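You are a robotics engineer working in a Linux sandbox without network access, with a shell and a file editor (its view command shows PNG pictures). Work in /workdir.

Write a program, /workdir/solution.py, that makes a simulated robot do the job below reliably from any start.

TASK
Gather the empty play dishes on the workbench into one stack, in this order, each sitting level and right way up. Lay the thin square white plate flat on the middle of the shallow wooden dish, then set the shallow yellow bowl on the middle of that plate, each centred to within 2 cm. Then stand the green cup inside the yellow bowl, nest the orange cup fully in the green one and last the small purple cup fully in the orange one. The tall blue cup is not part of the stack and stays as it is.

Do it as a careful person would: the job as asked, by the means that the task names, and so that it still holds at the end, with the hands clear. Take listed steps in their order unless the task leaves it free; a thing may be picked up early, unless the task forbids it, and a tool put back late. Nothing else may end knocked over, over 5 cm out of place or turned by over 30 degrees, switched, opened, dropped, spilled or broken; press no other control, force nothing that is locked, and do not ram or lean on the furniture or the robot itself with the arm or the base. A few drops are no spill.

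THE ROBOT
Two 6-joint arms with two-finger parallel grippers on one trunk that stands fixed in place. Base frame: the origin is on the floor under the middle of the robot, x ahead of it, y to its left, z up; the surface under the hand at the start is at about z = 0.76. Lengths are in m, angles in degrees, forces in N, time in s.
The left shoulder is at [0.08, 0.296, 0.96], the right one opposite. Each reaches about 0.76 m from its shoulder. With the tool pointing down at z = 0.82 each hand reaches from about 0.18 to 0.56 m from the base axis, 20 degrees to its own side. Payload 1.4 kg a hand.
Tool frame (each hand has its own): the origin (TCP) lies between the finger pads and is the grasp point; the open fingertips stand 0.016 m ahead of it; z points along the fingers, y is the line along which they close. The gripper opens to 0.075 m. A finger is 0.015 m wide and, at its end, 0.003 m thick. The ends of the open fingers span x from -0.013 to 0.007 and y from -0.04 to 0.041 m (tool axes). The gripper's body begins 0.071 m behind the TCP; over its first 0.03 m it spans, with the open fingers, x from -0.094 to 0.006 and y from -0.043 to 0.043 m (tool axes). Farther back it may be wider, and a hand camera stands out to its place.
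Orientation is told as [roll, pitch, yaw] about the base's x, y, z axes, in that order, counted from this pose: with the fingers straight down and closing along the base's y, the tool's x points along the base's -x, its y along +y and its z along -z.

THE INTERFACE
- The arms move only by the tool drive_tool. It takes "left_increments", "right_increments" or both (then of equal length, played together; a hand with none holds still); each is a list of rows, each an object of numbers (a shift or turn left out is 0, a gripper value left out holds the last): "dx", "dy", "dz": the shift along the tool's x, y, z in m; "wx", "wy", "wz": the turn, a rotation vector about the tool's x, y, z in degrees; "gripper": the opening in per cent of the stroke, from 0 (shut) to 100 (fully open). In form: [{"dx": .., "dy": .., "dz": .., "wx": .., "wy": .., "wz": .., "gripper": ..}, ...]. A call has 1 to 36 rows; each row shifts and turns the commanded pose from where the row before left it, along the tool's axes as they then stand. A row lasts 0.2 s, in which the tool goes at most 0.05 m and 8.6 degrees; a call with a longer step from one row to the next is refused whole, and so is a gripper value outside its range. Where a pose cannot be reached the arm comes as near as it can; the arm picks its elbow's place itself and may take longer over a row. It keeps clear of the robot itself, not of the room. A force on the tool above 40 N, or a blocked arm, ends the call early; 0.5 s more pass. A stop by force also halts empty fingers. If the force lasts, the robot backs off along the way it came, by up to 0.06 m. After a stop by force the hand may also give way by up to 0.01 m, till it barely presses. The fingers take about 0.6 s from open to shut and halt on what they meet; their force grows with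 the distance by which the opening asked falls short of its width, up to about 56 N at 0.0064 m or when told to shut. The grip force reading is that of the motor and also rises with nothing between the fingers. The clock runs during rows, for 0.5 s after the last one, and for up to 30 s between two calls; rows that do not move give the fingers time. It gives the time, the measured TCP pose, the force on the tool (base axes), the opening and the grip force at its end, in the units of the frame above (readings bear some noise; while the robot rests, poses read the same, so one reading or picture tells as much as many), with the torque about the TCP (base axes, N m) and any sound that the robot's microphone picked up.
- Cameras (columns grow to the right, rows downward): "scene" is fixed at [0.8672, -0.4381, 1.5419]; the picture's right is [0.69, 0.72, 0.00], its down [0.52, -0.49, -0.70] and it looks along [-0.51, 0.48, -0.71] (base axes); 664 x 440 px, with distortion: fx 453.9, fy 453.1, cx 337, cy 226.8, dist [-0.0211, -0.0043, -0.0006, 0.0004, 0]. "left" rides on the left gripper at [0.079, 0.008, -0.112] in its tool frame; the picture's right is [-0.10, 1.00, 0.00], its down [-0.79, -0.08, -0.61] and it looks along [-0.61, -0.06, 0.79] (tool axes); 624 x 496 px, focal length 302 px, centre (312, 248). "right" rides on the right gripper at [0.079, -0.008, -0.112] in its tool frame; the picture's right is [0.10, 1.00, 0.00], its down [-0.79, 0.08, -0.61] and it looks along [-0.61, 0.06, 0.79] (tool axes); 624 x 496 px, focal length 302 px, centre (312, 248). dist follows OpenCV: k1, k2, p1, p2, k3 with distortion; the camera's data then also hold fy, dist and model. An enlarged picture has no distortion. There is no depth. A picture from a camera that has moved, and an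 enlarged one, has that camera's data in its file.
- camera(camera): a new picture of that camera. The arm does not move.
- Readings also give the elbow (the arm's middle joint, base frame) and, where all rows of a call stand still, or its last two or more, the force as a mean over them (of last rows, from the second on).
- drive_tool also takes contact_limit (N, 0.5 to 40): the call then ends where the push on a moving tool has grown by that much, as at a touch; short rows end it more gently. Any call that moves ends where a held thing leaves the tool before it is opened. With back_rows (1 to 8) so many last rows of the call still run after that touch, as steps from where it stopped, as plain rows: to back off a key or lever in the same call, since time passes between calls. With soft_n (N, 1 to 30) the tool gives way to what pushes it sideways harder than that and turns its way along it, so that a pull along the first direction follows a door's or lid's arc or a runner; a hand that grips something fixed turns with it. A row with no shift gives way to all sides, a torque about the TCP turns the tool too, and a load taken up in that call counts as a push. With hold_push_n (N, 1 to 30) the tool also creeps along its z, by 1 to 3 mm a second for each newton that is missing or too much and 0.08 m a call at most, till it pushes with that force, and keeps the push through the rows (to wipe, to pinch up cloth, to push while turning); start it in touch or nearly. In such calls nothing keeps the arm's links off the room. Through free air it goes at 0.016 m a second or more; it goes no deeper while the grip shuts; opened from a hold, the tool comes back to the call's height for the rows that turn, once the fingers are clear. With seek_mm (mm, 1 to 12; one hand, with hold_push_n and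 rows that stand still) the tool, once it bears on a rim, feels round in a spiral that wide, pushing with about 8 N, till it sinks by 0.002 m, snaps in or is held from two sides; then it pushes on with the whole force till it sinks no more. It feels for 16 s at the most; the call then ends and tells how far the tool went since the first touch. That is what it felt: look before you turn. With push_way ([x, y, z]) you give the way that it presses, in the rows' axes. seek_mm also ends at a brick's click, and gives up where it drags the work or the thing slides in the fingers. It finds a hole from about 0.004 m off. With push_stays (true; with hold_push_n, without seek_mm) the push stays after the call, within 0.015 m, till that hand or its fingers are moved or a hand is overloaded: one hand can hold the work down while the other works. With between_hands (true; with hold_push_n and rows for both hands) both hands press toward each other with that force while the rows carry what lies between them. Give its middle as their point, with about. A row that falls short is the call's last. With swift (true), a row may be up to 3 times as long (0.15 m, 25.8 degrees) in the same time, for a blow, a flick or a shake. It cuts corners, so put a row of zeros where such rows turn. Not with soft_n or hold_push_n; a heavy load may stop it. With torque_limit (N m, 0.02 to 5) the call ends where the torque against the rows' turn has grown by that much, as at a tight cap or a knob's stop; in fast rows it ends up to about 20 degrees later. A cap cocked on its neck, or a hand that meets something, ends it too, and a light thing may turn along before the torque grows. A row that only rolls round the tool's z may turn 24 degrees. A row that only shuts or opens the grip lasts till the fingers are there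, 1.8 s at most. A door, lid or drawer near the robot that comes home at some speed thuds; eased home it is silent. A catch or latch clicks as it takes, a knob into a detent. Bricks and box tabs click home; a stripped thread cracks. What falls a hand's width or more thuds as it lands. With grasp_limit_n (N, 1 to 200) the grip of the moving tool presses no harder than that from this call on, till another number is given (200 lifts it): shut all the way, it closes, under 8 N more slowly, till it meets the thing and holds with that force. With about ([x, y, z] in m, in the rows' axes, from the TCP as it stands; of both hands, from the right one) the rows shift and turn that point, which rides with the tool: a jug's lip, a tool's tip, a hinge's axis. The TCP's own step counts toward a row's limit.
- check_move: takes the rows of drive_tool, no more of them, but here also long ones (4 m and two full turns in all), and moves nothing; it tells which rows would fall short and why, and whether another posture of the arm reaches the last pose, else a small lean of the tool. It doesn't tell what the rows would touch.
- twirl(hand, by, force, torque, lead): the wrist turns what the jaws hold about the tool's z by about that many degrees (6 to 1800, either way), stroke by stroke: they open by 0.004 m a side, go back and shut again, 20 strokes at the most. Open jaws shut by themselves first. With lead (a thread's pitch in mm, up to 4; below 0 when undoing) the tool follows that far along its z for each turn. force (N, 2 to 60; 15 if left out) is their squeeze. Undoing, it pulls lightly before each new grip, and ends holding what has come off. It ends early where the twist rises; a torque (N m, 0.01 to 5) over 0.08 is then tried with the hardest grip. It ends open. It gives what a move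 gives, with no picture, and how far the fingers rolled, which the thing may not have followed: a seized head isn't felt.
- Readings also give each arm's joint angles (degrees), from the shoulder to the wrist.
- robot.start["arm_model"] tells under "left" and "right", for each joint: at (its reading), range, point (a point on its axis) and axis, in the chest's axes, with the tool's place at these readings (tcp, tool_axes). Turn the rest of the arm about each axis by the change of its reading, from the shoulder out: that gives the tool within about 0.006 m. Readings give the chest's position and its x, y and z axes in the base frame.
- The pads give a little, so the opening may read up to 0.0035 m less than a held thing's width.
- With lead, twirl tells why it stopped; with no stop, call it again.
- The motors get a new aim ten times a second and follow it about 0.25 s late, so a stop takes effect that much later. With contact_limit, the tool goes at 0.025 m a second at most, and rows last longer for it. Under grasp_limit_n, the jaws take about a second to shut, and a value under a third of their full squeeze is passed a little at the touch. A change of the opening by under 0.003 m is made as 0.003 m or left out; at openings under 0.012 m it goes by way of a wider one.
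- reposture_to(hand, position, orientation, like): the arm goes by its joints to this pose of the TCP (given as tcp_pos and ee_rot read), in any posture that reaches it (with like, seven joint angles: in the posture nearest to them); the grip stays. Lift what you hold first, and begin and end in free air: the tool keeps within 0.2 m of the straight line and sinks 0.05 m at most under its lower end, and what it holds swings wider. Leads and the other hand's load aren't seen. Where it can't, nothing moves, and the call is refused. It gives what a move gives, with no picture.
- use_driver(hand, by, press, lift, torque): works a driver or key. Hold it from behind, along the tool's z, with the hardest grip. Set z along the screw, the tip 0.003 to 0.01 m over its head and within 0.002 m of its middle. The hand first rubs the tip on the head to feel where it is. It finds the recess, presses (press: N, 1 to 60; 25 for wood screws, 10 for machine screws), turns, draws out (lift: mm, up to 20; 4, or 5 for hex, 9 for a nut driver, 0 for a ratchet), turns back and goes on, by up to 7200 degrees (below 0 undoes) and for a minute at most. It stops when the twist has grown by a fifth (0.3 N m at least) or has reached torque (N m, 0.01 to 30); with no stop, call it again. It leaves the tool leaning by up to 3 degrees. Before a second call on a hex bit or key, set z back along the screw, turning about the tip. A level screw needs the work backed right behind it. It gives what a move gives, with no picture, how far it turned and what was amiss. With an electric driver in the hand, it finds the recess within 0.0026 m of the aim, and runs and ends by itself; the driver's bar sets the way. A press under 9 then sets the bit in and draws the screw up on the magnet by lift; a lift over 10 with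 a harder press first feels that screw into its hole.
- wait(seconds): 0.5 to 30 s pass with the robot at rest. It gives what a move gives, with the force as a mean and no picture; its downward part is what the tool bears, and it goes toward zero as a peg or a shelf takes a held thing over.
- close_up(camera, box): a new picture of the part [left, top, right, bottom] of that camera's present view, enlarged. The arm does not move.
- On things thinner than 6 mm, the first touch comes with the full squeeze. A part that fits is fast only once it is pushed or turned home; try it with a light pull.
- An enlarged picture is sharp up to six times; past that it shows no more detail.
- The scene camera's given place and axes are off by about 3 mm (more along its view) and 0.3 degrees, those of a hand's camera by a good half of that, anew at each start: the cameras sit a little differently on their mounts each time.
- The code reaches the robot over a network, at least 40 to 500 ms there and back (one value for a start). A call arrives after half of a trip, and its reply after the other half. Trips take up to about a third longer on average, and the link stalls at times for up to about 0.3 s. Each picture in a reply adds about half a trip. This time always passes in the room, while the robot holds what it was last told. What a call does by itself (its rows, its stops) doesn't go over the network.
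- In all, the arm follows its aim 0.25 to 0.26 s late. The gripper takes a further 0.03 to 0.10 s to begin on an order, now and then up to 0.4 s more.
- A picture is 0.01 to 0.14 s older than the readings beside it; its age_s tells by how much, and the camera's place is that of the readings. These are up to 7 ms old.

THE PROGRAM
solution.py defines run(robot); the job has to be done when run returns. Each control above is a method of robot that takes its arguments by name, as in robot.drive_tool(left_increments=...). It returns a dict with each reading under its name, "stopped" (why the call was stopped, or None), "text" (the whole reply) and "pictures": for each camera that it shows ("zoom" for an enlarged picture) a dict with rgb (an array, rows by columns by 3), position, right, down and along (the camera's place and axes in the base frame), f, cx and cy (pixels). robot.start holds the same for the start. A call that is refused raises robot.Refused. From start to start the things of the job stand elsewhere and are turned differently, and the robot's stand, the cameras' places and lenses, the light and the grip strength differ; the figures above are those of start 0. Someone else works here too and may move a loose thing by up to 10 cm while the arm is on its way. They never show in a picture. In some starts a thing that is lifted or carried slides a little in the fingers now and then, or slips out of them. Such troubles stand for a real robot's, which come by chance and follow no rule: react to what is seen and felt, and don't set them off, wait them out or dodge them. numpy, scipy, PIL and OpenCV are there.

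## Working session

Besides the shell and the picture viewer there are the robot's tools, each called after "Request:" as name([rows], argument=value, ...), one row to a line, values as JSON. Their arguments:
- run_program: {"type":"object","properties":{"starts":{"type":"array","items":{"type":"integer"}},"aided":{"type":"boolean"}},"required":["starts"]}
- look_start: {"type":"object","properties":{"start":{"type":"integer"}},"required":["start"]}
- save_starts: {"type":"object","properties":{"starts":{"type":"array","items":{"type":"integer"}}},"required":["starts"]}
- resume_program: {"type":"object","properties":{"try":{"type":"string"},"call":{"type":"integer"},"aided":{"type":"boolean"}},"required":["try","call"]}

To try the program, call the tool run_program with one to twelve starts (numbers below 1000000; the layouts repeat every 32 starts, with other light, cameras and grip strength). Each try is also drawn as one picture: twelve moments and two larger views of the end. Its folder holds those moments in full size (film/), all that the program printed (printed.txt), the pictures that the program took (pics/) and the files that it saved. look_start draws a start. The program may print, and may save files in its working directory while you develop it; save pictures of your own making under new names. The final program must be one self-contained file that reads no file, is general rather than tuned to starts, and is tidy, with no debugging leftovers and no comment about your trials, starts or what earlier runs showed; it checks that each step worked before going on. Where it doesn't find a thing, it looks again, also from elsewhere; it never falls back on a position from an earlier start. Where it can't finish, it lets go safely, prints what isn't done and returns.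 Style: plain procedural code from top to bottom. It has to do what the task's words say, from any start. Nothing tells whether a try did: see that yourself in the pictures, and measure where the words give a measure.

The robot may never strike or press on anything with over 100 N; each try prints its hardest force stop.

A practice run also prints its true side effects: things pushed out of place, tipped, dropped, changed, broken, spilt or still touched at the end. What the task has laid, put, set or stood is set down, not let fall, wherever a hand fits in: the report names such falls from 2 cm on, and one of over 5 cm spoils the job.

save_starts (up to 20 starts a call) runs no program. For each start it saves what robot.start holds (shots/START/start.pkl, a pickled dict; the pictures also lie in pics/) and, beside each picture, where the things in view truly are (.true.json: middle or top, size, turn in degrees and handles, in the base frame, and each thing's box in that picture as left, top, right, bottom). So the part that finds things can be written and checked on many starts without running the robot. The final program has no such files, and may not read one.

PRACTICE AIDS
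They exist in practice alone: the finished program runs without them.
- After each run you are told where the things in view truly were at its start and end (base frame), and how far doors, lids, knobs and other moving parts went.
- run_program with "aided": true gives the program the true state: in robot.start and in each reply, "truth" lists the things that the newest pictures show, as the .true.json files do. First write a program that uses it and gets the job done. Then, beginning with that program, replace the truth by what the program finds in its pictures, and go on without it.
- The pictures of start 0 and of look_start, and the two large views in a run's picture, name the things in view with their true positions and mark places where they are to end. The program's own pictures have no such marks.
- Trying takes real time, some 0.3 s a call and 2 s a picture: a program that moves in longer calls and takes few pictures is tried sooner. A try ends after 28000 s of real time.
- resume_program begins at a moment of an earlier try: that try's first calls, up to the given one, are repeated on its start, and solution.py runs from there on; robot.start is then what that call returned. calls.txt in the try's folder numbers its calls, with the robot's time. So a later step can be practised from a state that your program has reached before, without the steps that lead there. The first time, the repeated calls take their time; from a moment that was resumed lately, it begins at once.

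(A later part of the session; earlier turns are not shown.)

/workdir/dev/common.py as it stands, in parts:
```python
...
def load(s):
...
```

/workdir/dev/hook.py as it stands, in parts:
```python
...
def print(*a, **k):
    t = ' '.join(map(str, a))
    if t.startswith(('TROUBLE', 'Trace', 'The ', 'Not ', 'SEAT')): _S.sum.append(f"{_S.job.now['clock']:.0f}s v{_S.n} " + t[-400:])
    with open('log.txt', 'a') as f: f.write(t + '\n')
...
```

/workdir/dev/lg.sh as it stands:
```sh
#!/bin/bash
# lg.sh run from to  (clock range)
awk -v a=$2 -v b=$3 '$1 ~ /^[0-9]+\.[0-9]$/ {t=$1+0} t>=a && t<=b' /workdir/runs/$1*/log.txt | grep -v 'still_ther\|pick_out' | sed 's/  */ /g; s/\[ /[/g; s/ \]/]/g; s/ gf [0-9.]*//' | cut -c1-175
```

```bash
cd /workdir/dev; ls ../runs; cat show.py zoomfit.py; ./lg.sh 013_start5 150 240
```

```text
003_start0
004_start0
004_start1
004_start3
005_start0
006_start0
006_start3
007_start0
008_start0
009_start0
009_start1
010_start1
010_start2
010_start3
010_start4
011_start1
012_start1
013_start2
013_start3
013_start5
013_start6
013_start7
013_start8
import sys,pickle,glob
for f in ('p1_head','p2_vision'): exec(open(f'/workdir/dev/{f}.py').read())
def rebuild(run,e):
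    pic=dict(e['pic']); pic['rgb']=cv2.imread(f"{run}/v{e['n']:03d}.jpg")[...,::-1].copy()
    v=make_view(pic,e['gain']); v['pos']=e['pos']; v['axes']=e['axes']
    v['free']=np.unpackbits(e['free'])[:v['free'].size].reshape(v['free'].shape).astype(np.float32)
    return v
def draw(v,k,pose,img,others=(),col=None):
    try: P,N,W,w,s=outline(v,k,pose,others)
    except Exception: return
    for (x,y),ww in zip(project(v,P),W):
        cv2.circle(img,(int(x*16),int(y*16)),10,col or ((255,0,255) if ww else (0,255,255)),-1,cv2.LINE_AA,4)
def canvas(v,n):
    img=(np.clip(v['image'],0,1)**0.8*255).astype(np.uint8).copy()
    cs,_=cv2.findContours((v['free']<0.5).astype(np.uint8),cv2.RETR_LIST,cv2.CHAIN_APPROX_SIMPLE); cv2.drawContours(img,cs,-1,(255,60,60),1)
    cv2.putText(img,str(n),(5,25),0,0.8,(255,255,255),2); return img
def save(tiles,name='/tmp/a.png',cols=3):
    H=max(t.shape[0] for t in tiles); W=max(t.shape[1] for t in tiles)
    tiles=[np.pad(t,((0,H-t.shape[0]),(0,W-t.shape[1]),(0,0))) for t in tiles]
    cols=min(cols,len(tiles)); tiles+=[tiles[0]*0]*(-len(tiles)%cols)
    cv2.imwrite(name,np.vstack([np.hstack(tiles[i:i+cols]) for i in range(0,len(tiles),cols)])[...,::-1])
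if __name__=='__main__':
    run=glob.glob(f'/workdir/runs/{sys.argv[1]}*')[0]; log=pickle.load(open(run+'/fits.pkl','rb')); tiles=[]
    for n in map(int,sys.argv[2:]):
        es=[e for e in log if e['n']==n]
        if not es:
            img=cv2.imread(f"{run}/v{n:03d}.jpg")[...,::-1].copy(); cv2.putText(img,str(n),(5,25),0,0.8,(255,255,255),2); tiles.append(img); continue
        v=rebuild(run,es[0]); img=canvas(v,n)
        for k in set(e['kind'] for e in es):
            e=max([e for e in es if e['kind']==k],key=lambda e:e['result'][1]); draw(v,k,e['result'][0],img,e['others'])
        tiles.append(img)
    save(tiles)
exec(open('/workdir/dev/show.py').read().split("if __name__")[0])
def big(v,items,size=640):
    pts=np.vstack([project(v,placed(pose,corners(k))) for k,pose,o in items])
    lo,hi=pts.min(0)-12,pts.max(0)+12; s=size/(hi-lo).max()
    M=np.array([[s,0,-lo[0]*s],[0,s,-lo[1]*s]])
    img=cv2.warpAffine((np.clip(v['raw'],0,1)**0.7*255).astype(np.uint8),M,(size,size),flags=cv2.INTER_CUBIC)
    for k,pose,o in items:
        P,N,W,w,_=outline(v,k,pose,o)
        for (x,y),ww in zip((project(v,P)-lo)*s,W): cv2.circle(img,(int(x*16),int(y*16)),14,(255,0,255) if ww else (0,255,255),-1,cv2.LINE_AA,4)
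    return img
if __name__=='__main__':
    run=glob.glob(f'/workdir/runs/{sys.argv[1]}*')[0]; log=pickle.load(open(run+'/fits.pkl','rb')); tiles=[]
    for n in map(int,sys.argv[2:]):
        es=[e for e in log if e['n']==n]; v=rebuild(run,es[0]); v['raw']=cv2.imread(f"{run}/v{n:03d}.jpg")[...,::-1]/255
        items=[]
        for k in set(e['kind'] for e in es):
            e=max([e for e in es if e['kind']==k],key=lambda e:e['result'][1]); items.append((k,e['result'][0],e['others']))
        img=big(v,items); cv2.putText(img,str(n),(5,25),0,0.8,(255,255,255),2); tiles.append(img)
    save(tiles)
 160.8 stack_vessel:travel l rows 65 at [448.7 164.4 883.5] miss [-0.5 -0.3 -0.3] F [2.8 -2.2 1.3] open 4.6 q [-30 30 91 57 10 93] 
 v038 check_hold green a 0.84 s 0.71 dp [4.2 7.1 -4.6] dr [6.2 -3.9 25.9] | true [470. 144. 850.] tilt 4 err [9.4 0.8 2.8]
 v038 check_hold green a 0.47 s 0.68 dp [0.3 0.2 -0.] dr [-0.1 0.2 0.1] | true [470. 144. 850.] tilt 4 err [6.9 -2.5 7.6]
 v038 sight bowl a 0.94 s 0.80 dp [10.3 5.9 -0.4] dr [0.6 -0.9 16.1] | true [558. 112. 789.] tilt 0 err [11.6 1.2 -0.9]
 v038 sight bowl a 0.99 s 0.79 dp [9.9 6.4 0.6] dr [0.4 -1.8 16.5] | true [558. 112. 789.] tilt 0 err [10.9 1.7 0.1]
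 v038 sight bowl a 0.99 s 0.80 dp [9.9 6.4 0.6] dr [0.7 -1.7 -1.2] | true [558. 112. 789.] tilt 0 err [10.9 1.7 0.1]
 v038 sight bowl a 0.99 s 0.79 dp [9.9 6.5 0.6] dr [0.4 -1.8 16.5] | true [558. 112. 789.] tilt 0 err [10.9 1.7 0.1]
 v038 sight bowl a 0.99 s 0.79 dp [9.9 6.4 0.6] dr [0.4 -1.8 16.4] | true [558. 112. 789.] tilt 0 err [10.9 1.7 0.1]
 error left [-2.7 -2.9 4.4] [-0.6 -0.6 2.6]
 165.6 stack_vessel:travel l rows 14 at [531.1 130. 885.6] miss [1.2 -0.6 3.3] F [0.7 -1.2 1.7] open 4.6 q [-26 50 56 69 4 97] 
 v039 check_hold green a 0.83 s 0.71 dp [0.3 2. 1.8] dr [0.9 -0.6 0.6] | true [559. 110. 852.] tilt 2 err [2. -1.7 6.4]
 v039 check_hold green a 0.80 s 0.71 dp [0.2 -0. 0.2] dr [-0. -0. 0.1] | true [559. 110. 852.] tilt 2 err [2.2 -3.2 4.8]
 v039 sight bowl a 0.88 s 0.57 dp [0.1 2.7 2.6] dr [-0.3 -0.5 2.] | true [558. 112. 789.] tilt 0 err [1.6 -1.6 2.1]
 error left [-1.8 -6.3 2.2] [-0.3 -0.2 2.6]
 167.4 stack_vessel:reach l rows 3 at [527.1 133. 871.3] miss [-2.7 2.4 -4.9] F [6.6 -4.2 0.1] open 4.6 q [-25 50 60 67 4 97] 
 168.3 stack_vessel:reach l rows 2 at [531.2 129.3 880.2] miss [1.4 -1.3 4.] F [-0.6 0.6 -3.1] open 4.6 q [-25 49 60 66 3 97] 
 169.3 stack_vessel:reach l rows 2 at [529.1 130.4 874.8] miss [-0.7 -0.2 -1.4] F [0. 0.2 1.1] open 4.6 q [-25 49 61 65 4 97] 
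 170.3 stack_vessel:reach l rows 2 at [528.3 129.7 873.8] miss [-1.5 -0.9 -2.4] F [-10.7 4.3 -1.9] open 4.6 q [-25 49 60 66 3 97] 
 171.2 stack_vessel:reach l rows 2 at [529.8 132.1 877.2] miss [0. 1.5 1.] F [-5.4 2.1 -0.7] open 4.6 q [-25 49 59 67 4 97] 
 v040 check_hold green a 0.84 s 0.71 dp [0.3 1.9 1.6] dr [0.9 -0.7 0.6] | true [557. 115. 846.] tilt 2 err [2.6 -4.2 3.4]
 v040 check_hold green a 0.80 s 0.71 dp [0.1 0. 0.1] dr [0. -0. 0.1] | true [557. 115. 846.] tilt 2 err [2.8 -5.7 2.]
 v040 sight bowl a 0.90 s 0.54 dp [0.6 -0. 0.4] dr [-0.4 -0.4 16.6] | true [558. 112. 789.] tilt 0 err [2. -4.4 -0.1]
 error left [-1.6 -6.9 2.1] [0.1 0.2 2.6]
 173.7 stack_vessel:reach l rows 6 at [532. 129.7 848.6] miss [2.4 -0.8 4.5] F [-1.4 0.2 1.8] open 4.6 q [-25 50 65 59 3 97] 
 174.7 stack_vessel:reach l rows 2 at [528.7 130.7 843.1] miss [-0.9 0.2 -1.] F [3.6 -2.1 0.5] open 4.6 q [-25 50 67 58 4 97] 
 v041 check_hold green a 0.83 s 0.72 dp [0.3 2.4 1.4] dr [0.6 -0.9 23.2] | true [556. 116. 812.] tilt 3 err [2.7 -6.3 3.4]
 v041 check_hold green a 0.78 s 0.71 dp [0.1 0.3 -0.2] dr [-0.1 -0. 0.1] | true [556. 116. 812.] tilt 3 err [2.9 -7.9 1.9]
 v041 sight bowl a 0.91 s 0.53 dp [0.5 -2.1 -1.] dr [0.6 0.3 17.4] | true [558. 112. 788.] tilt 0 err [2.2 -6.8 -0.5]
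 error left [-2.5 -4. 2.6] [-0.5 -0.1 2.6]
 176.5 stack_vessel:reach l rows 3 at [528.8 130.9 838.3] miss [-0.8 0.8 -2.] F [-4.6 2.4 -0.7] open 4.6 q [-26 51 65 59 4 97] 
 177.5 stack_vessel:reach l rows 2 at [530.3 130.2 840.5] miss [0.7 0.1 0.2] F [-5.8 4.1 0.] open 4.6 q [-26 52 63 61 4 97] 
 178.9 stack_vessel:drive l rows 4 at [530.3 129. 837.9] miss [0.7 -1.1 3.6] F [4.2 -1.2 -1.1] open 4.6 q [-26 51 65 58 5 96] 
 180.0 let_go:release l rows 2 at [530.3 129.1 837.9] miss [0.7 -1. 3.6] F [5.3 -2.6 1.] open 4.9 q [-26 51 65 58 5 96] 
 180.9 let_go:release l rows 2 at [529.9 129.4 837.8] miss [0.3 -0.7 3.5] F [-1. 0.3 -0.7] open 5.3 q [-26 51 66 58 5 96] 
 182.9 let_go:release l rows 5 at [529.5 129.6 836.7] miss [-0.1 -0.5 2.4] F [2.9 -1. -1.] open 26.2 q [-26 51 66 58 5 96] 
 184.7 let_go:drive l rows 6 at [530. 129.5 874.] miss [0.5 -0.1 -2.7] F [0.7 0.6 -1.] open 26.2 q [-26 50 59 66 5 96] 
 193.4 park:travel l rows 38 at [287.5 525.4 1071.4] miss [1.1 -1. 2.6] F [1. 0.9 0.3] open 26.2 q [45 1 84 70 -1 3] 
 v043 seated green a 0.88 s 0.80 dp [6.4 -0.4 0.5] dr [-1.6 -6.9 28.6] | true [561. 113. 806.] tilt 7 err [1.4 -5.9 0.3]
 v043 seated green a 0.88 s 0.80 dp [8.4 5.4 0.3] dr [-1. -6.9 16.9] | true [561. 113. 806.] tilt 7 err [1.4 -6.1 0.1]
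SEAT green a 0.88 off [6.4 -0.4 0.5] rim [-0.9 -0.5 0.] tilt 7.0 true 7 [-2. 0. 17.]
 205.4 take_vessel:travel l rows 46 at [374. 191.3 889.6] miss [-1.9 2.2 -3.2] F [0.7 0.2 1.4] open 30.4 q [-26 14 111 52 1 86] 
 v044 sight orange a 0.81 s 0.94 dp [-0.9 1.7 -0.5] dr [2.2 0.5 9.9] | true [410. 178. 788.] tilt 0 err [0.1 -4. -0.5]
 v044 sight orange a 0.81 s 0.93 dp [-0.6 1.5 -0.6] dr [2. 0.4 -6.2] | true [410. 178. 788.] tilt 0 err [0.2 -4.1 -0.7]
 v044 sight orange a 0.81 s 0.94 dp [-1. 1.7 -0.6] dr [2.2 0.5 9.7] | true [410. 178. 788.] tilt 0 err [0. -4. -0.6]
 v044 sight orange a 0.82 s 0.94 dp [-0.6 1.5 -0.6] dr [2. 0.4 -6.9] | true [410. 178. 788.] tilt 0 err [0.2 -4. -0.6]
 v044 sight orange a 0.81 s 0.93 dp [-1. 1.7 -0.5] dr [2.3 0.6 11.2] | true [410. 178. 788.] tilt 0 err [0.1 -4. -0.5]
 error left [-2.5 -1. 2.4] [-2.5 -0.3 2.6]
 207.7 take_vessel:reach l rows 4 at [380.5 186.4 843.3] miss [-0.3 -0.9 -2.7] F [2.7 -0.5 0.5] open 30.4 q [-28 21 113 44 2 85] 
 v045 sight orange a 0.90 s 0.91 dp [-0.1 1. 1.] dr [-0.1 0.3 -4.6] | true [410. 178. 788.] tilt 0 err [0.7 -3.5 1.]
 error left [-2.9 -2.2 1.3] [-2.4 -0.7 2.6]
 209.6 take_vessel:reach l rows 5 at [381.6 187.2 819.8] miss [0.8 -0.1 1.8] F [-0.7 -0.8 0.5] open 30.4 q [-27 24 115 38 2 85] 
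 210.6 take_vessel:reach l rows 2 at [380.8 187.5 817.3] miss [0. 0.2 -0.7] F [-0.6 -0.1 1.7] open 30.4 q [-27 24 115 38 2 85] 
 v046 sight orange a 0.90 s 0.88 dp [1.3 2.2 1.9] dr [-0.3 -0.5 0.3] | true [410. 178. 788.] tilt 0 err [1.7 -2.3 1.9]
 error left [-3.7 -4.6 -0.2] [-2.2 -0.2 2.6]
 211.8 take_vessel:reach l rows 2 at [381.8 186.5 821.] miss [1. -0.8 3.] F [0.9 -1.5 -1.9] open 30.4 q [-27 23 116 38 2 86] 
 212.8 take_vessel:reach l rows 2 at [379.6 188.5 817.2] miss [-1.2 1.2 -0.8] F [-2.1 -0.3 1.7] open 30.4 q [-27 23 116 38 2 86] 
 213.8 take_vessel:reach l rows 2 at [379.9 188.4 817.6] miss [-0.9 1.1 -0.4] F [0.9 -0.7 -0.9] open 30.4 q [-27 23 116 38 2 86] 
 215.7 take_vessel:grip l rows 5 at [380.9 188.1 818.6] miss [0.1 0.8 0.6] F [3. -1.6 -0.2] open 4.2 q [-27 23 116 38 2 85] 
 217.3 take_vessel:drive l rows 5 at [381. 188.2 841.7] miss [0.1 0.1 -1.9] F [-0.4 0.3 -2.] open 4.2 q [-27 20 114 43 2 85] 
 v047 check_hold orange a 0.91 s 0.76 dp [0.5 -0.1 1.] dr [-0.1 -0.6 -0.] | true [410. 178. 812.] tilt 1 err [0.9 -4.4 0.1]
 220.2 stack_vessel:travel l rows 10 at [433. 161.1 909.9] miss [-1.2 -1.5 0.8] F [4.7 -2. -0.2] open 4.2 q [-28 21 97 53 5 91] 
 v048 check_hold orange a 0.88 s 0.75 dp [-0.3 -0.3 -0.7] dr [0.3 0.9 0.4] | true [464. 150. 883.] tilt 7 err [0.6 -7. 0.]
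 v048 check_hold orange a 0.88 s 0.75 dp [0. -0.1 -0.1] dr [0.2 0.1 0.1] | true [464. 150. 883.] tilt 7 err [0.6 -6.7 0.6]
 v048 sight green a 0.78 s 0.87 dp [-1.8 0.5 0.4] dr [1.5 -0. 1.4] | true [561. 113. 806.] tilt 7 err [-0.4 -6.2 0.6]
 v048 sight green a 0.78 s 0.87 dp [-1.8 0.6 0.4] dr [1.5 -0. 1.4] | true [561. 113. 806.] tilt 7 err [-0.4 -6.2 0.6]
 v048 sight green a 0.79 s 0.87 dp [-1.6 0.5 0.4] dr [1.5 -0.2 1.3] | true [561. 113. 806.] tilt 7 err [-0.3 -6.3 0.6]
 v048 sight green a 0.78 s 0.87 dp [-1.8 0.6 0.4] dr [1.5 -0. 1.4] | true [561. 113. 806.] tilt 7 err [-0.4 -6.2 0.6]
 v048 sight green a 0.78 s 0.87 dp [-1.8 0.5 0.4] dr [1.5 -0. 1.4] | true [561. 113. 806.] tilt 7 err [-0.4 -6.2 0.6]
 error left [-1.5 -0.9 -1.8] [-3.8 0. 2.4]
 224.9 stack_vessel:travel l rows 14 at [522.2 122.7 902.3] miss [0.1 -2. -1.7] F [6.8 -2.8 1.4] open 4.2 q [-28 45 62 65 6 91] 
 v049 check_hold orange a 0.81 s 0.75 dp [0.3 1.3 0.6] dr [0.9 -0.6 0.4] | true [552. 109. 876.] tilt 8 err [1.9 -3.2 0.7]
 v049 check_hold orange a 0.81 s 0.76 dp [0. 0.1 -0.1] dr [0.2 -0. 0.1] | true [552. 109. 876.] tilt 8 err [1.9 -4.1 0.1]
 v049 sight green a 0.69 s 0.77 dp [-0.7 -0.1 1.6] dr [-1.1 0.3 -0.5] | true [561. 113. 806.] tilt 7 err [0.9 -5.4 1.9]
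 error left [-1.5 -3.4 -3.3] [-2.6 -0.3 2.5]
 226.5 stack_vessel:reach l rows 2 at [521.3 125.6 897.9] miss [-1.5 0.7 -0.2] F [7.3 -3.9 0.9] open 4.2 q [-27 44 63 64 5 92] 
 227.5 stack_vessel:reach l rows 2 at [522.6 124.8 898.] miss [-0.2 -0.1 -0.1] F [4.9 -3. 0.1] open 4.2 q [-27 44 63 64 5 91] 
 v050 check_hold orange a 0.83 s 0.75 dp [0.3 0.9 0.4] dr [-2.3 -0.8 22.] | true [551. 111. 873.] tilt 7 err [3.2 -3.4 -1.]
 v050 check_hold orange a 0.82 s 0.76 dp [-0. 0.1 -0.1] dr [0.1 -0.1 0.] | true [551. 111. 873.] tilt 7 err [3.2 -4. -1.4]
 v050 sight green a 0.67 s 0.69 dp [1.2 1.3 -0.8] dr [-2.4 0. 1.5] | true [561. 113. 806.] tilt 7 err [2.6 -3.4 -0.6]
 error left [-2.7 -9.6 -2.] [-0.4 -0.3 2.8]
 229.9 stack_vessel:reach l rows 6 at [529.5 125.3 861.7] miss [2.1 0.3 1.1] F [-0.2 -0.8 0.8] open 4.2 q [-25 45 70 56 2 93] 
 230.9 stack_vessel:reach l rows 2 at [527.1 125.7 857.1] miss [-0.3 0.7 -3.5] F [2.3 -2.2 -1.6] open 4.2 q [-25 45 71 55 2 93] 
 231.8 stack_vessel:reach l rows 2 at [527.7 125.5 861.6] miss [0.3 0.5 1.] F [-0.1 -0.4 -2.5] open 4.2 q [-25 45 70 55 2 93] 
 v051 check_hold orange a 0.85 s 0.63 dp [-0.5 1.9 1.4] dr [0.8 -0.4 0.6] | true [557. 117. 837.] tilt 8 err [1.7 -7.9 -0.4]
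 v051 check_hold orange a 0.79 s 0.66 dp [-0.2 -0. -0.1] dr [0.1 -0.1 0.] | true [557. 117. 837.] tilt 8 err [2.1 -9.4 -1.8]
 v051 sight green a 0.51 s 0.63 dp [-1. -0. -0.8] dr [-1. 1.1 4.6] | true [561. 113. 806.] tilt 7 err [1. -5.7 -0.5]
TROUBLE the green is not where it was
 234.5 back_off:drive l rows 7 at [522. 124.4 901.9] miss [-0.2 1.6 -0.4] F [1.9 -0.1 -1.7] open 4.2 q [-26 42 66 62 3 93] 
 239.1 back_off:travel l rows 20 at [381. 185.5 856.5] miss [0.1 -2.6 3.] F [0.3 0.2 1.2] open 4.2 q [-25 17 113 46 0 87] 
```

```bash
cd /workdir/dev; head -5 ../runs/013_start8/calls.txt; ./lg.sh 013_start8 150 183 | awk '!/sight/ || !seen[$1 $2]++'
```

```text
1 3.7 s drive_tool
2 9.2 s drive_tool
3 9.4 s camera
4 10.1 s close_up
5 11.8 s close_up
 156.2 stack_vessel:travel l rows 34 at [422.9 100.6 889.1] miss [1.7 0.9 3.4] F [-0.2 0.2 1.4] open 5.0 q [-19 37 79 65 -14 -96] 
 v036 check_hold green a 0.95 s 0.65 dp [-0.2 0.5 -0.9] dr [-0. 0.5 0.8] | true [470. 75. 866.] tilt 5 err [-10.6 21.2 -5.2]
 v036 check_hold green a 0.94 s 0.65 dp [-0.2 0.2 -0.3] dr [-0.2 0.1 0.] | true [470. 75. 866.] tilt 5 err [-10.9 21. -4.6]
 v036 sight bowl a 0.65 s 0.74 dp [-4.4 28.9 -2.7] dr [1.9 -1. 14.6] | true [545. 61. 789.] tilt 0 err [-9.6 29.5 -3.2]
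 error left [-7. -9.5 -0.1] [-1. -5.6 -0.1]
 161.2 stack_vessel:travel l rows 12 at [508.6 66. 888.9] miss [4.6 -1.2 7.9] F [-1. -1.1 0.8] open 5.0 q [-18 60 38 82 -11 -94] 
 v037 check_hold green a 0.95 s 0.65 dp [-0.3 -0. -0.3] dr [-0.8 0.3 22.3] | true [545. 66. 861.] tilt 3 err [0.3 -5.2 0.8]
 v037 check_hold green a 0.94 s 0.65 dp [-0.2 -0. -0.2] dr [-0.1 0. 0.] | true [545. 66. 861.] tilt 3 err [0.3 -5.2 0.8]
 v037 sight bowl a 0.85 s 0.52 dp [7.4 -2.7 0.1] dr [0.3 1. 2.3] | true [545. 61. 789.] tilt 0 err [2.9 -1.4 -0.4]
 error left [-16.6 -6.3 -1.] [-1.3 -6.7 -0.1]
 163.2 stack_vessel:reach l rows 3 at [488.6 71.8 847.2] miss [-15.6 4.7 -28.] F [12.3 -3.4 0.] open 5.0 q [-18 70 29 89 -12 -95] 
 165.0 stack_vessel:reach l rows 6 at [508.9 65.8 896.7] miss [4.7 -1.3 21.5] F [5.9 -2.6 1.2] open 5.0 q [-18 64 28 87 -12 -95] 
 166.5 stack_vessel:reach l rows 4 at [498.5 69.9 871.4] miss [-5.7 2.8 -3.8] F [-14.5 3.8 -1.4] open 5.0 q [-18 64 33 85 -12 -94] 
 167.3 stack_vessel:reach l rows 2 at [497.9 70.2 868.9] miss [-6.3 3.1 -6.3] F [-5.6 1.5 -0.6] open 5.0 q [-17 66 30 87 -12 -94] clock: 167.3 left_tcp_pos: [0.5145, 0.0765, 0
 168.6 stack_vessel:reach l rows 3 at [497.5 68.8 872.7] miss [-6.7 1.7 -2.5] F [-2.1 1.2 -1.6] open 5.0 q [-18 66 31 87 -12 -94] 
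TROUBLE the left arm falls short of its aim
 170.1 back_off:drive l rows 4 at [505. 65.9 893.3] miss [-3.6 -0.1 4.4] F [7.7 -1.4 0.7] open 5.0 q [-18 65 28 87 -12 -94] 
 171.0 back_off:travel l rows 36 at [499.3 67.7 898.] miss [103.7 -435.3 44.6] F [-7.6 2.1 -3.1] open 5.0 q [-18 61 34 85 -12 -94] clock: 171.0 left_tcp_pos: [0.5159, 0.074, 0
 173.1 stack_vessel:travel l rows 11 at [493. 70.1 895.7] miss [72.4 -26.5 9.5] F [-2.4 1.5 -1.] open 5.0 q [-18 61 34 86 -12 -94] clock: 173.1 left_tcp_pos: [0.5096, 0.0764, 
 v040 check_hold green a 0.94 s 0.65 dp [-1. -0. -0.6] dr [-0.2 0.6 0.7] | true [534. 70. 865.] tilt 3 err [-5.3 -5.1 2.7]
 v040 check_hold green a 0.92 s 0.65 dp [-0.5 -0. -0.5] dr [-0.2 0.1 0.] | true [534. 70. 865.] tilt 3 err [-5.2 -5.1 2.8]
 v040 sight bowl a 0.85 s 0.47 dp [6. 1.2 0.6] dr [-1.4 0.8 6.6] | true [548. 66. 789.] tilt 0 err [-1.7 -2. 0.1]
 error left [-24. -11.3 -1.2] [0.5 -7.1 -0.3]
 175.4 stack_vessel:travel l rows 6 at [484.1 64.2 897.1] miss [-20.5 -2.1 15.4] F [-4.6 0.9 -2.1] open 5.0 q [-18 61 34 87 -12 -94] clock: 175.4 left_tcp_pos: [0.5081, 0.0755
 v041 check_hold green a 0.95 s 0.64 dp [0.1 0. 1.3] dr [-0.5 0. 22.6] | true [533. 68. 868.] tilt 4 err [-12.8 -8.4 2.3]
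 v041 check_hold green a 0.94 s 0.65 dp [0.6 0.2 0.6] dr [-0.1 0.2 0.1] | true [533. 68. 868.] tilt 4 err [-12.4 -8.2 1.6]
 v041 sight bowl a 0.87 s 0.45 dp [0.1 0.6 -0.1] dr [-0.3 0.3 16.4] | true [548. 66. 789.] tilt 0 err [-7.8 -2.9 -0.6]
 error left [-24.5 -12.8 -1.4] [0.9 -7.3 -0.3]
 177.8 stack_vessel:reach l rows 5 at [495.4 64.7 879.4] miss [-8.5 -1.3 4.4] F [3.3 -1.8 1.2] open 5.0 q [-16 66 29 88 -14 -94] 
 179.0 stack_vessel:reach l rows 3 at [497.5 67.8 873.3] miss [-6.4 1.8 -1.7] F [4. -2.1 2.2] open 5.0 q [-16 67 28 88 -14 -94] 
 180.1 stack_vessel:reach l rows 2 at [496.5 68.7 868.2] miss [-7.4 2.7 -6.8] F [-8.3 1.9 -0.5] open 5.0 q [-16 68 28 88 -13 -94] 
 181.4 stack_vessel:reach l rows 3 at [499.2 67.2 878.6] miss [-4.7 1.2 3.6] F [10.4 -2.7 -1.] open 5.0 q [-16 67 28 88 -13 -94] 
 182.5 stack_vessel:reach l rows 2 at [495.6 69.2 870.2] miss [-8.3 3.2 -4.8] F [-5.1 2. -1.1] open 5.0 q [-16 67 28 88 -13 -94] 
TROUBLE the left arm falls short of its aim
```

```bash
cd /workdir/dev; for r in 013_start2 013_start6 013_start3 013_start7; do echo == $r; grep -n "let_go:drive" ../runs/$r/log.txt | sed -n 2p | cut -d: -f1 | while read n; do sed -n "$((n-10)),$((n))p" ../runs/$r/log.txt | sed 's/  */ /g; s/\[ /[/g; s/ \]/]/g; s/ gf [0-9.]*//' | cut -c1-150; done; grep "SEAT green" ../runs/$r/log.txt; done
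```

```text
== 013_start2
 v039 check_hold green a 0.80 s 0.71 dp [-0. -1.7 -0.6] dr [-0.7 -0.7 1.1] | true [476. 8. 814.] tilt 0 err [-4.6 -2. 1.1]
 v039 check_hold green a 0.78 s 0.71 dp [-0.4 -0.2 0.3] dr [0. -0.3 0.1] | true [476. 8. 814.] tilt 0 err [-4.8 -0.9 2.]
 v039 sight bowl a 0.78 s 0.55 dp [-1.1 -1.5 -0.6] dr [0.5 1.4 -0.3] | true [476. 6. 789.] tilt 0 err [-5.1 -1.4 -1.1]
 error left [-4.7 4.1 5.4] [1.3 -2.3 1.3]
 169.8 stack_vessel:reach l rows 3 at [451.6 35.5 838.7] miss [1.5 -1.4 1.5] F [-5.1 3. -0.3] open 5.6 q [-38 49 67 61 -5 92] 
 170.8 stack_vessel:reach l rows 2 at [451.5 36.7 838.1] miss [1.4 -0.2 0.9] F [3. -3.4 -0.3] open 5.6 q [-38 49 68 61 -5 92] 
 172.2 stack_vessel:drive l rows 4 at [449.6 37.6 833.8] miss [-0.5 0.7 2.6] F [4.4 -1.7 4.6] open 5.6 q [-38 49 70 59 -5 92] 
 173.2 let_go:release l rows 2 at [449.5 37.6 833.7] miss [-0.6 0.7 2.5] F [1. -0.9 3.1] open 5.9 q [-38 49 70 59 -5 92] 
 174.2 let_go:release l rows 2 at [449.4 37.6 833.6] miss [-0.7 0.7 2.4] F [1.5 -0.8 4.] open 5.9 q [-38 49 70 59 -5 92] 
 176.0 let_go:release l rows 5 at [448.6 38.4 831.] miss [-1.5 1.5 -0.2] F [-0.3 -0.2 1.9] open 25.9 q [-38 49 70 59 -5 92] 
 177.8 let_go:drive l rows 6 at [447.4 39.4 867.7] miss [-1.2 1. -3.3] F [1.6 -0.5 -1.3] open 25.9 q [-38 47 65 66 -5 92] 
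SEAT green a 0.87 off [ 0.1 -1.   0.2] rim [3.5 2.5 0. ] tilt 4.6 true 5 [ 1.  1. 17.]
== 013_start6
 error left [-8. -4.7 6.2] [-4.1 -1.5 4.6]
 191.2 stack_vessel:reach l rows 3 at [532.9 29.1 844.4] miss [-2.6 -0.4 5.] F [-2. 1.3 0.] open 3.6 q [-28 60 48 53 -13 38] 
 192.3 stack_vessel:reach l rows 3 at [536.9 30. 838.] miss [1.4 0.5 -1.4] F [-0.8 0.3 1.8] open 3.6 q [-28 63 42 56 -13 39] 
 193.3 stack_vessel:reach l rows 2 at [535.5 28.9 836.9] miss [0. -0.6 -2.5] F [4. -1.7 -0.7] open 3.6 q [-28 61 46 53 -13 39] 
 194.2 stack_vessel:reach l rows 2 at [532.9 30.2 837.] miss [-2.6 0.7 -2.4] F [-11.8 4.7 -1.] open 3.6 q [-28 61 46 54 -13 39] 
 195.2 stack_vessel:reach l rows 2 at [535.1 30.5 839.] miss [-0.4 1. -0.4] F [-5.3 1.8 0.] open 3.6 q [-28 62 45 54 -13 39] 
 196.4 stack_vessel:drive l rows 3 at [537.5 29.6 838.7] miss [2. 0.1 5.3] F [-0.4 0.3 0.9] open 3.6 q [-28 61 46 53 -13 39] 
 197.3 let_go:release l rows 2 at [537.1 28.9 837.5] miss [1.6 -0.6 4.1] F [-1.4 0.7 1.] open 4.1 q [-28 62 46 53 -14 39] 
 198.3 let_go:release l rows 2 at [537. 28.7 837.4] miss [1.5 -0.8 4.] F [-1.7 1. 0.2] open 4.3 q [-28 62 45 53 -14 39] 
 200.1 let_go:release l rows 5 at [537.2 29. 837.4] miss [1.7 -0.5 4.] F [-2.5 0.9 0.2] open 25.8 q [-28 62 45 53 -14 39] 
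 201.8 let_go:drive l rows 6 at [534.2 29.4 861.9] miss [-3. 0.4 -15.5] F [-0.1 0.7 -2.1] open 25.8 q [-28 63 37 62 -14 39] 
SEAT green a 0.90 off [ 1.6 -4.8  0.1] rim [ 3.  -4.3  0.1] tilt 1.4 true 1 [ 1.  1. 18.]
== 013_start3
 v044 check_hold green a 0.93 s 0.67 dp [-0.4 -0.8 0.2] dr [-0.2 0.1 6.4] | true [537. -132. 815.] tilt 1 err [1.2 4.4 0.5]
 v044 check_hold green a 0.92 s 0.68 dp [0.1 -0.3 -0.1] dr [-0. 0.1 7.5] | true [537. -132. 815.] tilt 1 err [1.8 4.8 0.2]
 v044 sight bowl a 0.84 s 0.78 dp [-0.3 2.3 -0.4] dr [0.5 -0.4 16.9] | true [534. -130. 788.] tilt 0 err [3.4 5.5 0.1]
 error right [3.3 -1.5 -8.8] [-3.8 1.7 0.1]
 244.3 stack_vessel:reach r rows 3 at [507.2 -105.1 841.1] miss [1.1 0.8 2.7] F [4.7 1. -0.7] open 4.0 q [20 31 102 10 18 -25] 
 245.6 stack_vessel:reach r rows 2 at [505.6 -105.4 837.2] miss [-0.5 0.5 -1.2] F [-6.3 -1.5 1.3] open 4.0 q [20 31 103 10 18 -25] 
 247.0 stack_vessel:drive r rows 3 at [505.7 -105.5 833.5] miss [-0.4 0.4 1.1] F [-1.3 -0.2 1.4] open 4.0 q [20 31 103 10 18 -25] 
 248.3 let_go:release r rows 2 at [506.3 -104.8 833.6] miss [0.2 1.1 1.2] F [0.8 -0.3 2.1] open 4.5 q [20 31 103 9 18 -25] 
 249.5 let_go:release r rows 2 at [506.4 -105.1 833.4] miss [0.3 0.8 1.] F [-2.2 -1. 2.4] open 4.8 q [20 31 103 9 18 -26] 
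 251.9 let_go:release r rows 5 at [506.4 -105.1 833.3] miss [0.3 0.8 0.9] F [-2. -0.7 1.9] open 26.0 q [20 31 103 9 18 -26] 
 253.9 let_go:drive r rows 6 at [506.1 -105.2 872.3] miss [-0.3 -0.1 -1.] F [0. 0.2 -1.5] open 26.0 q [20 27 99 17 18 -26] 
SEAT green a 0.81 off [2.7 1.6 0.7] rim [-1.   1.   0.6] tilt 3.6 true 2 [-1.  0. 18.]
== 013_start7
 168.0 stack_vessel:reach r rows 5 at [430.5 -111. 844.3] miss [0.9 0.3 0.9] F [0.1 0.9 1.3] open 4.8 q [22 37 87 55 -1 85] 
 v039 check_hold green a 0.86 s 0.74 dp [-0.1 0.5 -0.] dr [0.1 -0.1 22.1] | true [465. -96. 813.] tilt 2 err [0.8 -0.2 3.]
 v039 check_hold green a 0.86 s 0.73 dp [-0. 0.2 -0.1] dr [-0. -0. -0.] | true [465. -96. 813.] tilt 2 err [0.9 -0.4 3.]
 v039 sight bowl a 0.89 s 0.57 dp [-0.3 -0.7 -0.1] dr [0.5 0.4 15.5] | true [462. -98. 788.] tilt 0 err [2.7 0.1 0.4]
 error right [-0.4 -1.7 2.] [1.2 -2.2 0.]
 169.9 stack_vessel:reach r rows 3 at [428.5 -110.2 839.] miss [-1. 1.4 -0.5] F [-0.6 0.4 1.9] open 4.8 q [21 38 88 55 0 85] 
 171.1 stack_vessel:drive r rows 3 at [430.5 -110.8 837.3] miss [1. 0.8 3.8] F [1. 1.5 3.1] open 4.8 q [21 38 88 54 0 85] 
 172.1 let_go:release r rows 2 at [430.3 -110.9 837.1] miss [0.8 0.7 3.6] F [1.4 0.2 3.9] open 5.3 q [21 38 88 54 0 85] 
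 173.0 let_go:release r rows 2 at [430.1 -111.2 837.] miss [0.6 0.4 3.5] F [4.5 2.4 2.1] open 5.5 q [21 38 88 54 0 85] 
 175.2 let_go:release r rows 5 at [430. -110.9 837.1] miss [0.5 0.7 3.6] F [-0.6 -0.4 0.1] open 26.2 q [21 38 88 54 0 85] 
 177.0 let_go:drive r rows 6 at [429.8 -112.7 873.6] miss [-0.2 -1.8 -3.5] F [-5. -1.2 -2.1] open 26.2 q [21 35 83 61 0 84] 
SEAT green a 0.88 off [2.2 1.8 0.6] rim [3.3 1.4 0.6] tilt 1.1 true 1 [ 0.  0. 18.]
```

```bash
cd /workdir/dev; grep -n "^ *171.0\|^ *173.1\|^ *167.3" ../runs/013_start8/log.txt | cut -c1-500; ls ../runs/013_start8 | head -20; ls ../runs/013_start8/pics | head; cat ../runs/013_start8/printed.txt | cut -c1-300; ./lg.sh 013_start8 125 157 | awk '!/sight/ || !seen[$1 $2]++'
```

```text
172: 167.3 stack_vessel:reach l rows 2 at [497.9  70.2 868.9] miss [-6.3  3.1 -6.3] F [-5.6  1.5 -0.6] open 5.0 gf 52.2 q [-17  66  30  87 -12 -94] clock: 167.3 left_tcp_pos: [0.5145, 0.0765, 0.8699] left_ee_rot: [4.6, 11.3, 77.6] left_contact_force: [-5.6, 1.5, -0.6] left_ft_torque: [0.01, -0.06, 0.0] left_opening: 0.005 left_gripper_force: 52.2
176: 171.0 back_off:travel l rows 36 at [499.3  67.7 898. ] miss [ 103.7 -435.3   44.6] F [-7.6  2.1 -3.1] open 5.0 gf 52.4 q [-18  61  34  85 -12 -94] clock: 171.0 left_tcp_pos: [0.5159, 0.074, 0.899] left_ee_rot: [0.9, 11.5, 76.4] left_contact_force: [-7.6, 2.1, -3.1] left_ft_torque: [-0.02, -0.05, -0.04] left_opening: 0.005 left_gripper_force: 52.
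183: 173.1 stack_vessel:travel l rows 11 at [493.   70.1 895.7] miss [ 72.4 -26.5   9.5] F [-2.4  1.5 -1. ] open 5.0 gf 51.5 q [-18  61  34  86 -12 -94] clock: 173.1 left_tcp_pos: [0.5096, 0.0764, 0.8967] left_ee_rot: [2.7, 11.4, 76.8] left_contact_force: [-2.4, 1.5, -1.0] left_ft_torque: [0.03, -0.08, 0.01] left_opening: 0.005 left_gripper_force: 51.
calls.txt
film
film.png
fits.pkl
log.txt
pics
printed.txt
solution.py
v001.jpg
v002.jpg
v003.jpg
v004.jpg
v005.jpg
v006.jpg
v007.jpg
v008.jpg
v009.jpg
v010.jpg
v011.jpg
v012.jpg
000_left.json
000_left.png
000_right.json
000_right.png
000_scene.json
000_scene.png
004_scene.json
004_scene.png
005_zoom.json
005_zoom.png
59s v16 SEAT dbg [16.  3. 37.] 55 103.0
65s v17 SEAT dbg [9. 2. 0.] 0 96.0
67s v18 SEAT dbg [9. 2. 0.] 0 96.0
70s v19 SEAT dbg [9. 2. 0.] 0 96.0
81s v21 SEAT plate a 1.00 off [ 9.6  2.5 -0.2] rim [ 9.5  2.5 -0.2] tilt 0.3 true 0 [9. 2. 0.]
132s v31 SEAT bowl a 0.90 off [ 2.  -0.1 -0. ] rim [ 2.2 -0.2 -0. ] tilt 0.3 true 0 [ 2.  0. 23.]
169s v37 TROUBLE the left arm falls short of its aim
182s v41 TROUBLE the left arm falls short of its aim
187s v47 TROUBLE the orange is not found
 131.8 park:travel l rows 40 at [286.8 526. 1070.7] miss [0.5 -0.3 1.9] F [2.7 1.7 0.1] open 26.1 q [42 3 83 71 5 -1] 
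 v031 seated bowl a 0.89 s 1.00 dp [2. -0.1 -0.] dr [0.1 0.3 -0.2] | true [545. 61. 789.] tilt 0 err [-4.8 1.2 -0.5]
 v031 seated bowl a 0.90 s 1.00 dp [-0. -6.1 -0.] dr [0.2 0.3 23.6] | true [545. 61. 789.] tilt 0 err [-4.9 1.3 -0.5]
SEAT bowl a 0.90 off [2. -0.1 -0.] rim [2.2 -0.2 -0.] tilt 0.3 true 0 [2. 0. 23.]
 138.1 take_vessel:travel l rows 17 at [387.8 515.8 892.7] miss [-1.9 -1.2 0.8] F [-5.1 -3.4 0.6] open 30.4 q [42 44 69 75 -8 -52] 
 v032 sight green a 0.29 s 0.95 dp [11.3 -11.3 -15.2] dr [-2.5 -0.7 6.9] | true [442. 508. 790.] tilt 0 err [2.1 -10.4 -15.3]
 error left [-13.3 16.8 -4.7] [1. -5.7 -0.3]
 140.9 take_vessel:reach l rows 5 at [396.7 503.5 846.] miss [0.7 1.6 -0.7] F [0.4 0.1 1.2] open 30.4 q [37 45 75 68 -9 -57] 
 v033 sight green a 0.88 s 0.88 dp [-1. 1.4 -0.6] dr [-0.1 0.4 0.8] | true [442. 508. 790.] tilt 0 err [-9.5 1. -0.6]
 error left [-12.9 15.3 -4.4] [1.1 -6.1 -0.3]
 143.0 take_vessel:reach l rows 5 at [396.6 500.7 818.8] miss [0.6 -1.2 0.2] F [-1.8 -0.9 1.6] open 30.4 q [37 47 78 64 -10 -57] 
 v034 sight green a 0.90 s 0.86 dp [-0.2 0.4 -0.6] dr [0.2 0.3 0.5] | true [442. 508. 790.] tilt 0 err [-8.8 -0.1 -0.6]
 error left [-13. 15.1 -4.] [0.9 -6.4 -0.3]
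 144.5 take_vessel:reach l rows 2 at [395.2 501.6 817.8] miss [-0.8 -0.3 -0.9] F [-4. -2.1 0.9] open 30.4 q [37 48 77 64 -9 -56] 
 146.6 take_vessel:grip l rows 5 at [395.6 503. 818.4] miss [-0.4 1.1 -0.3] F [-3.6 -2.5 0.2] open 5.0 q [37 48 76 65 -9 -56] 
 148.2 take_vessel:drive l rows 5 at [395.5 502.6 841.3] miss [-0.1 -0.4 -2.1] F [-0.5 0.5 -2.8] open 5.0 q [37 46 74 69 -9 -56] 
 v035 check_hold green a 0.94 s 0.65 dp [-0.6 0.4 1.3] dr [-0.7 -1. 22.] | true [441. 508. 813.] tilt 1 err [-9. -0.2 1.1]
 156.2 stack_vessel:travel l rows 34 at [422.9 100.6 889.1] miss [1.7 0.9 3.4] F [-0.2 0.2 1.4] open 5.0 q [-19 37 79 65 -14 -96] 
 v036 check_hold green a 0.95 s 0.65 dp [-0.2 0.5 -0.9] dr [-0. 0.5 0.8] | true [470. 75. 866.] tilt 5 err [-10.6 21.2 -5.2]
 v036 check_hold green a 0.94 s 0.65 dp [-0.2 0.2 -0.3] dr [-0.2 0.1 0.] | true [470. 75. 866.] tilt 5 err [-10.9 21. -4.6]
 v036 sight bowl a 0.65 s 0.74 dp [-4.4 28.9 -2.7] dr [1.9 -1. 14.6] | true [545. 61. 789.] tilt 0 err [-9.6 29.5 -3.2]
 error left [-7. -9.5 -0.1] [-1. -5.6 -0.1]
```

```bash
cd /workdir/dev; cat t6.py common.py; grep -A12 -n "171.0\|173.1" ../runs/013_start8/calls.txt | head -5; python3 - <<'E'
import pickle
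s=pickle.load(open('/workdir/shots/0/start.pkl','rb'))
print([j['range'] for j in s['arm_model']['left']['joints']] if 'joints' in s['arm_model']['left'] else s['arm_model']['left'])
E
```

```text
import time,sys
for f in ('p1_head','p2_vision','p3_arm','p4_look','p5_steps'): exec(open(f'/workdir/dev/{f}.py').read())
from common import load
np.set_printoptions(precision=0,suppress=True,linewidth=220)
for s in range(32):
    d,T,O=load(s); pic=d['pictures']['scene']; v=make_view(pic,colour_gain(pic,np.ones(3)))
    job=SimpleNamespace(scene=v,things={k:upright(*t['centre'][:2],t['foot_top_z'][0],np.radians(t['yaw'])) for k,t in T.items()},held=None)
    job.box=find_box(v,job.things['dish'][0]); t0=time.time()
    cost,hand,q,(under,cl)=plan_scoop(job)
    P=compose(compose(job.things['plate'],upright(0,0,0,q*np.pi/2)),under); z=P[1][:,2]
    c2,q2,sl=plan_lay(job,hand,inverse(cl)); st=lay_poses(job.things['dish'],q2,sl,inverse(cl))[0]; pl=compose(st,inverse(cl))
    line=f"{s:2d} box {job.box and np.round(job.box[1][:2]*1000)} plate {hand[0]} {cost:4.1f} hd {np.degrees(np.arctan2(z[1],z[0])):4.0f} pit {np.degrees(np.arcsin(-z[2])):2.0f} y{np.sign(P[1][2,1]):+.0f} lay {c2:4.1f} sl {np.degrees(sl):.0f} face {unit(v['pos']-pl[0])@pl[1][:,2]:.2f} {time.time()-t0:.1f}s"
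    for k in ORDER[1:]:
        if k!='plate':
            t0=time.time(); cost,hand,pose=plan_pinch(job,k,job.things[k],seat_of(job,k))
            line+=f" | {k[0]} {hand[0]} {cost:5.1f} tilt {np.degrees(np.arccos(-pose[1][2,2])):2.0f}"
        job.things[k]=seat_of(job,k)
    print(line,f'{time.time()-t0:.1f}s')
import pickle, json, glob, numpy as np, cv2
NAMES={'art tile':'plate','coin dish':'dish','bubble trough':'bowl','big nesting cup':'green','middle nesting cup':'orange','small nesting cup':'purple','plastic cup':'blue'}
def load(s):
    d=pickle.load(open(f'/workdir/shots/{s}/start.pkl','rb'))
    T={};O={}
    for c in ('scene','left','right'):
        for t in json.load(open(f'/workdir/shots/{s}/pics/000_{c}.true.json'))['things']:
            if t['name'] in NAMES: T[NAMES[t['name']]]=t
            else: O[t['name']+str(t.get('centre',t.get('top')))]=t
    return d,T,O
97:97 171.0 s drive_tool
98-98 171.1 s camera
99-99 171.4 s close_up
100:100 173.1 s drive_tool
101-101 173.3 s camera
{'at': [10.24, 5.48, 0.0, 91.76, 82.83, 89.61, 10.17], 'range': [[-148.0, 173.0], [-88.0, 118.0], [0.0, 0.0], [2.0, 175.0], [-88.0, 88.0], [2.0, 178.0], [-118.0, 118.0]], 'point': [[0.06, 0.3, -0.0409], [0.0797, 0.2964, 0.0], [0.0797, 0.2964, 0.0], [0.1045, 0.2919, 0.2628], [0.3511, 0.2474, 0.2915], [0.3899, 0.2404, 0.2174], [0.3509, 0.2472, 0.1822]], 'axis': [[0.0, 0.0, -1.0], [0.1779, 0.9841, 0.0], [0.0, 0.0, 0.0], [0.1779, 0.9841, 0.0], [0.1779, 0.9841, 0.0], [0.9841, -0.1779, -0.0011], [0.0023, 0.0066, 1.0]], 'slides': [False, False, False, False, False, False, False], 'tcp': [0.3066, 0.2464, 0.0513], 'tool_axes': [[-1.0, 0.0012, 0.0023], [0.0012, 1.0, -0.0066], [-0.0023, -0.0066, -1.0]]}
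```

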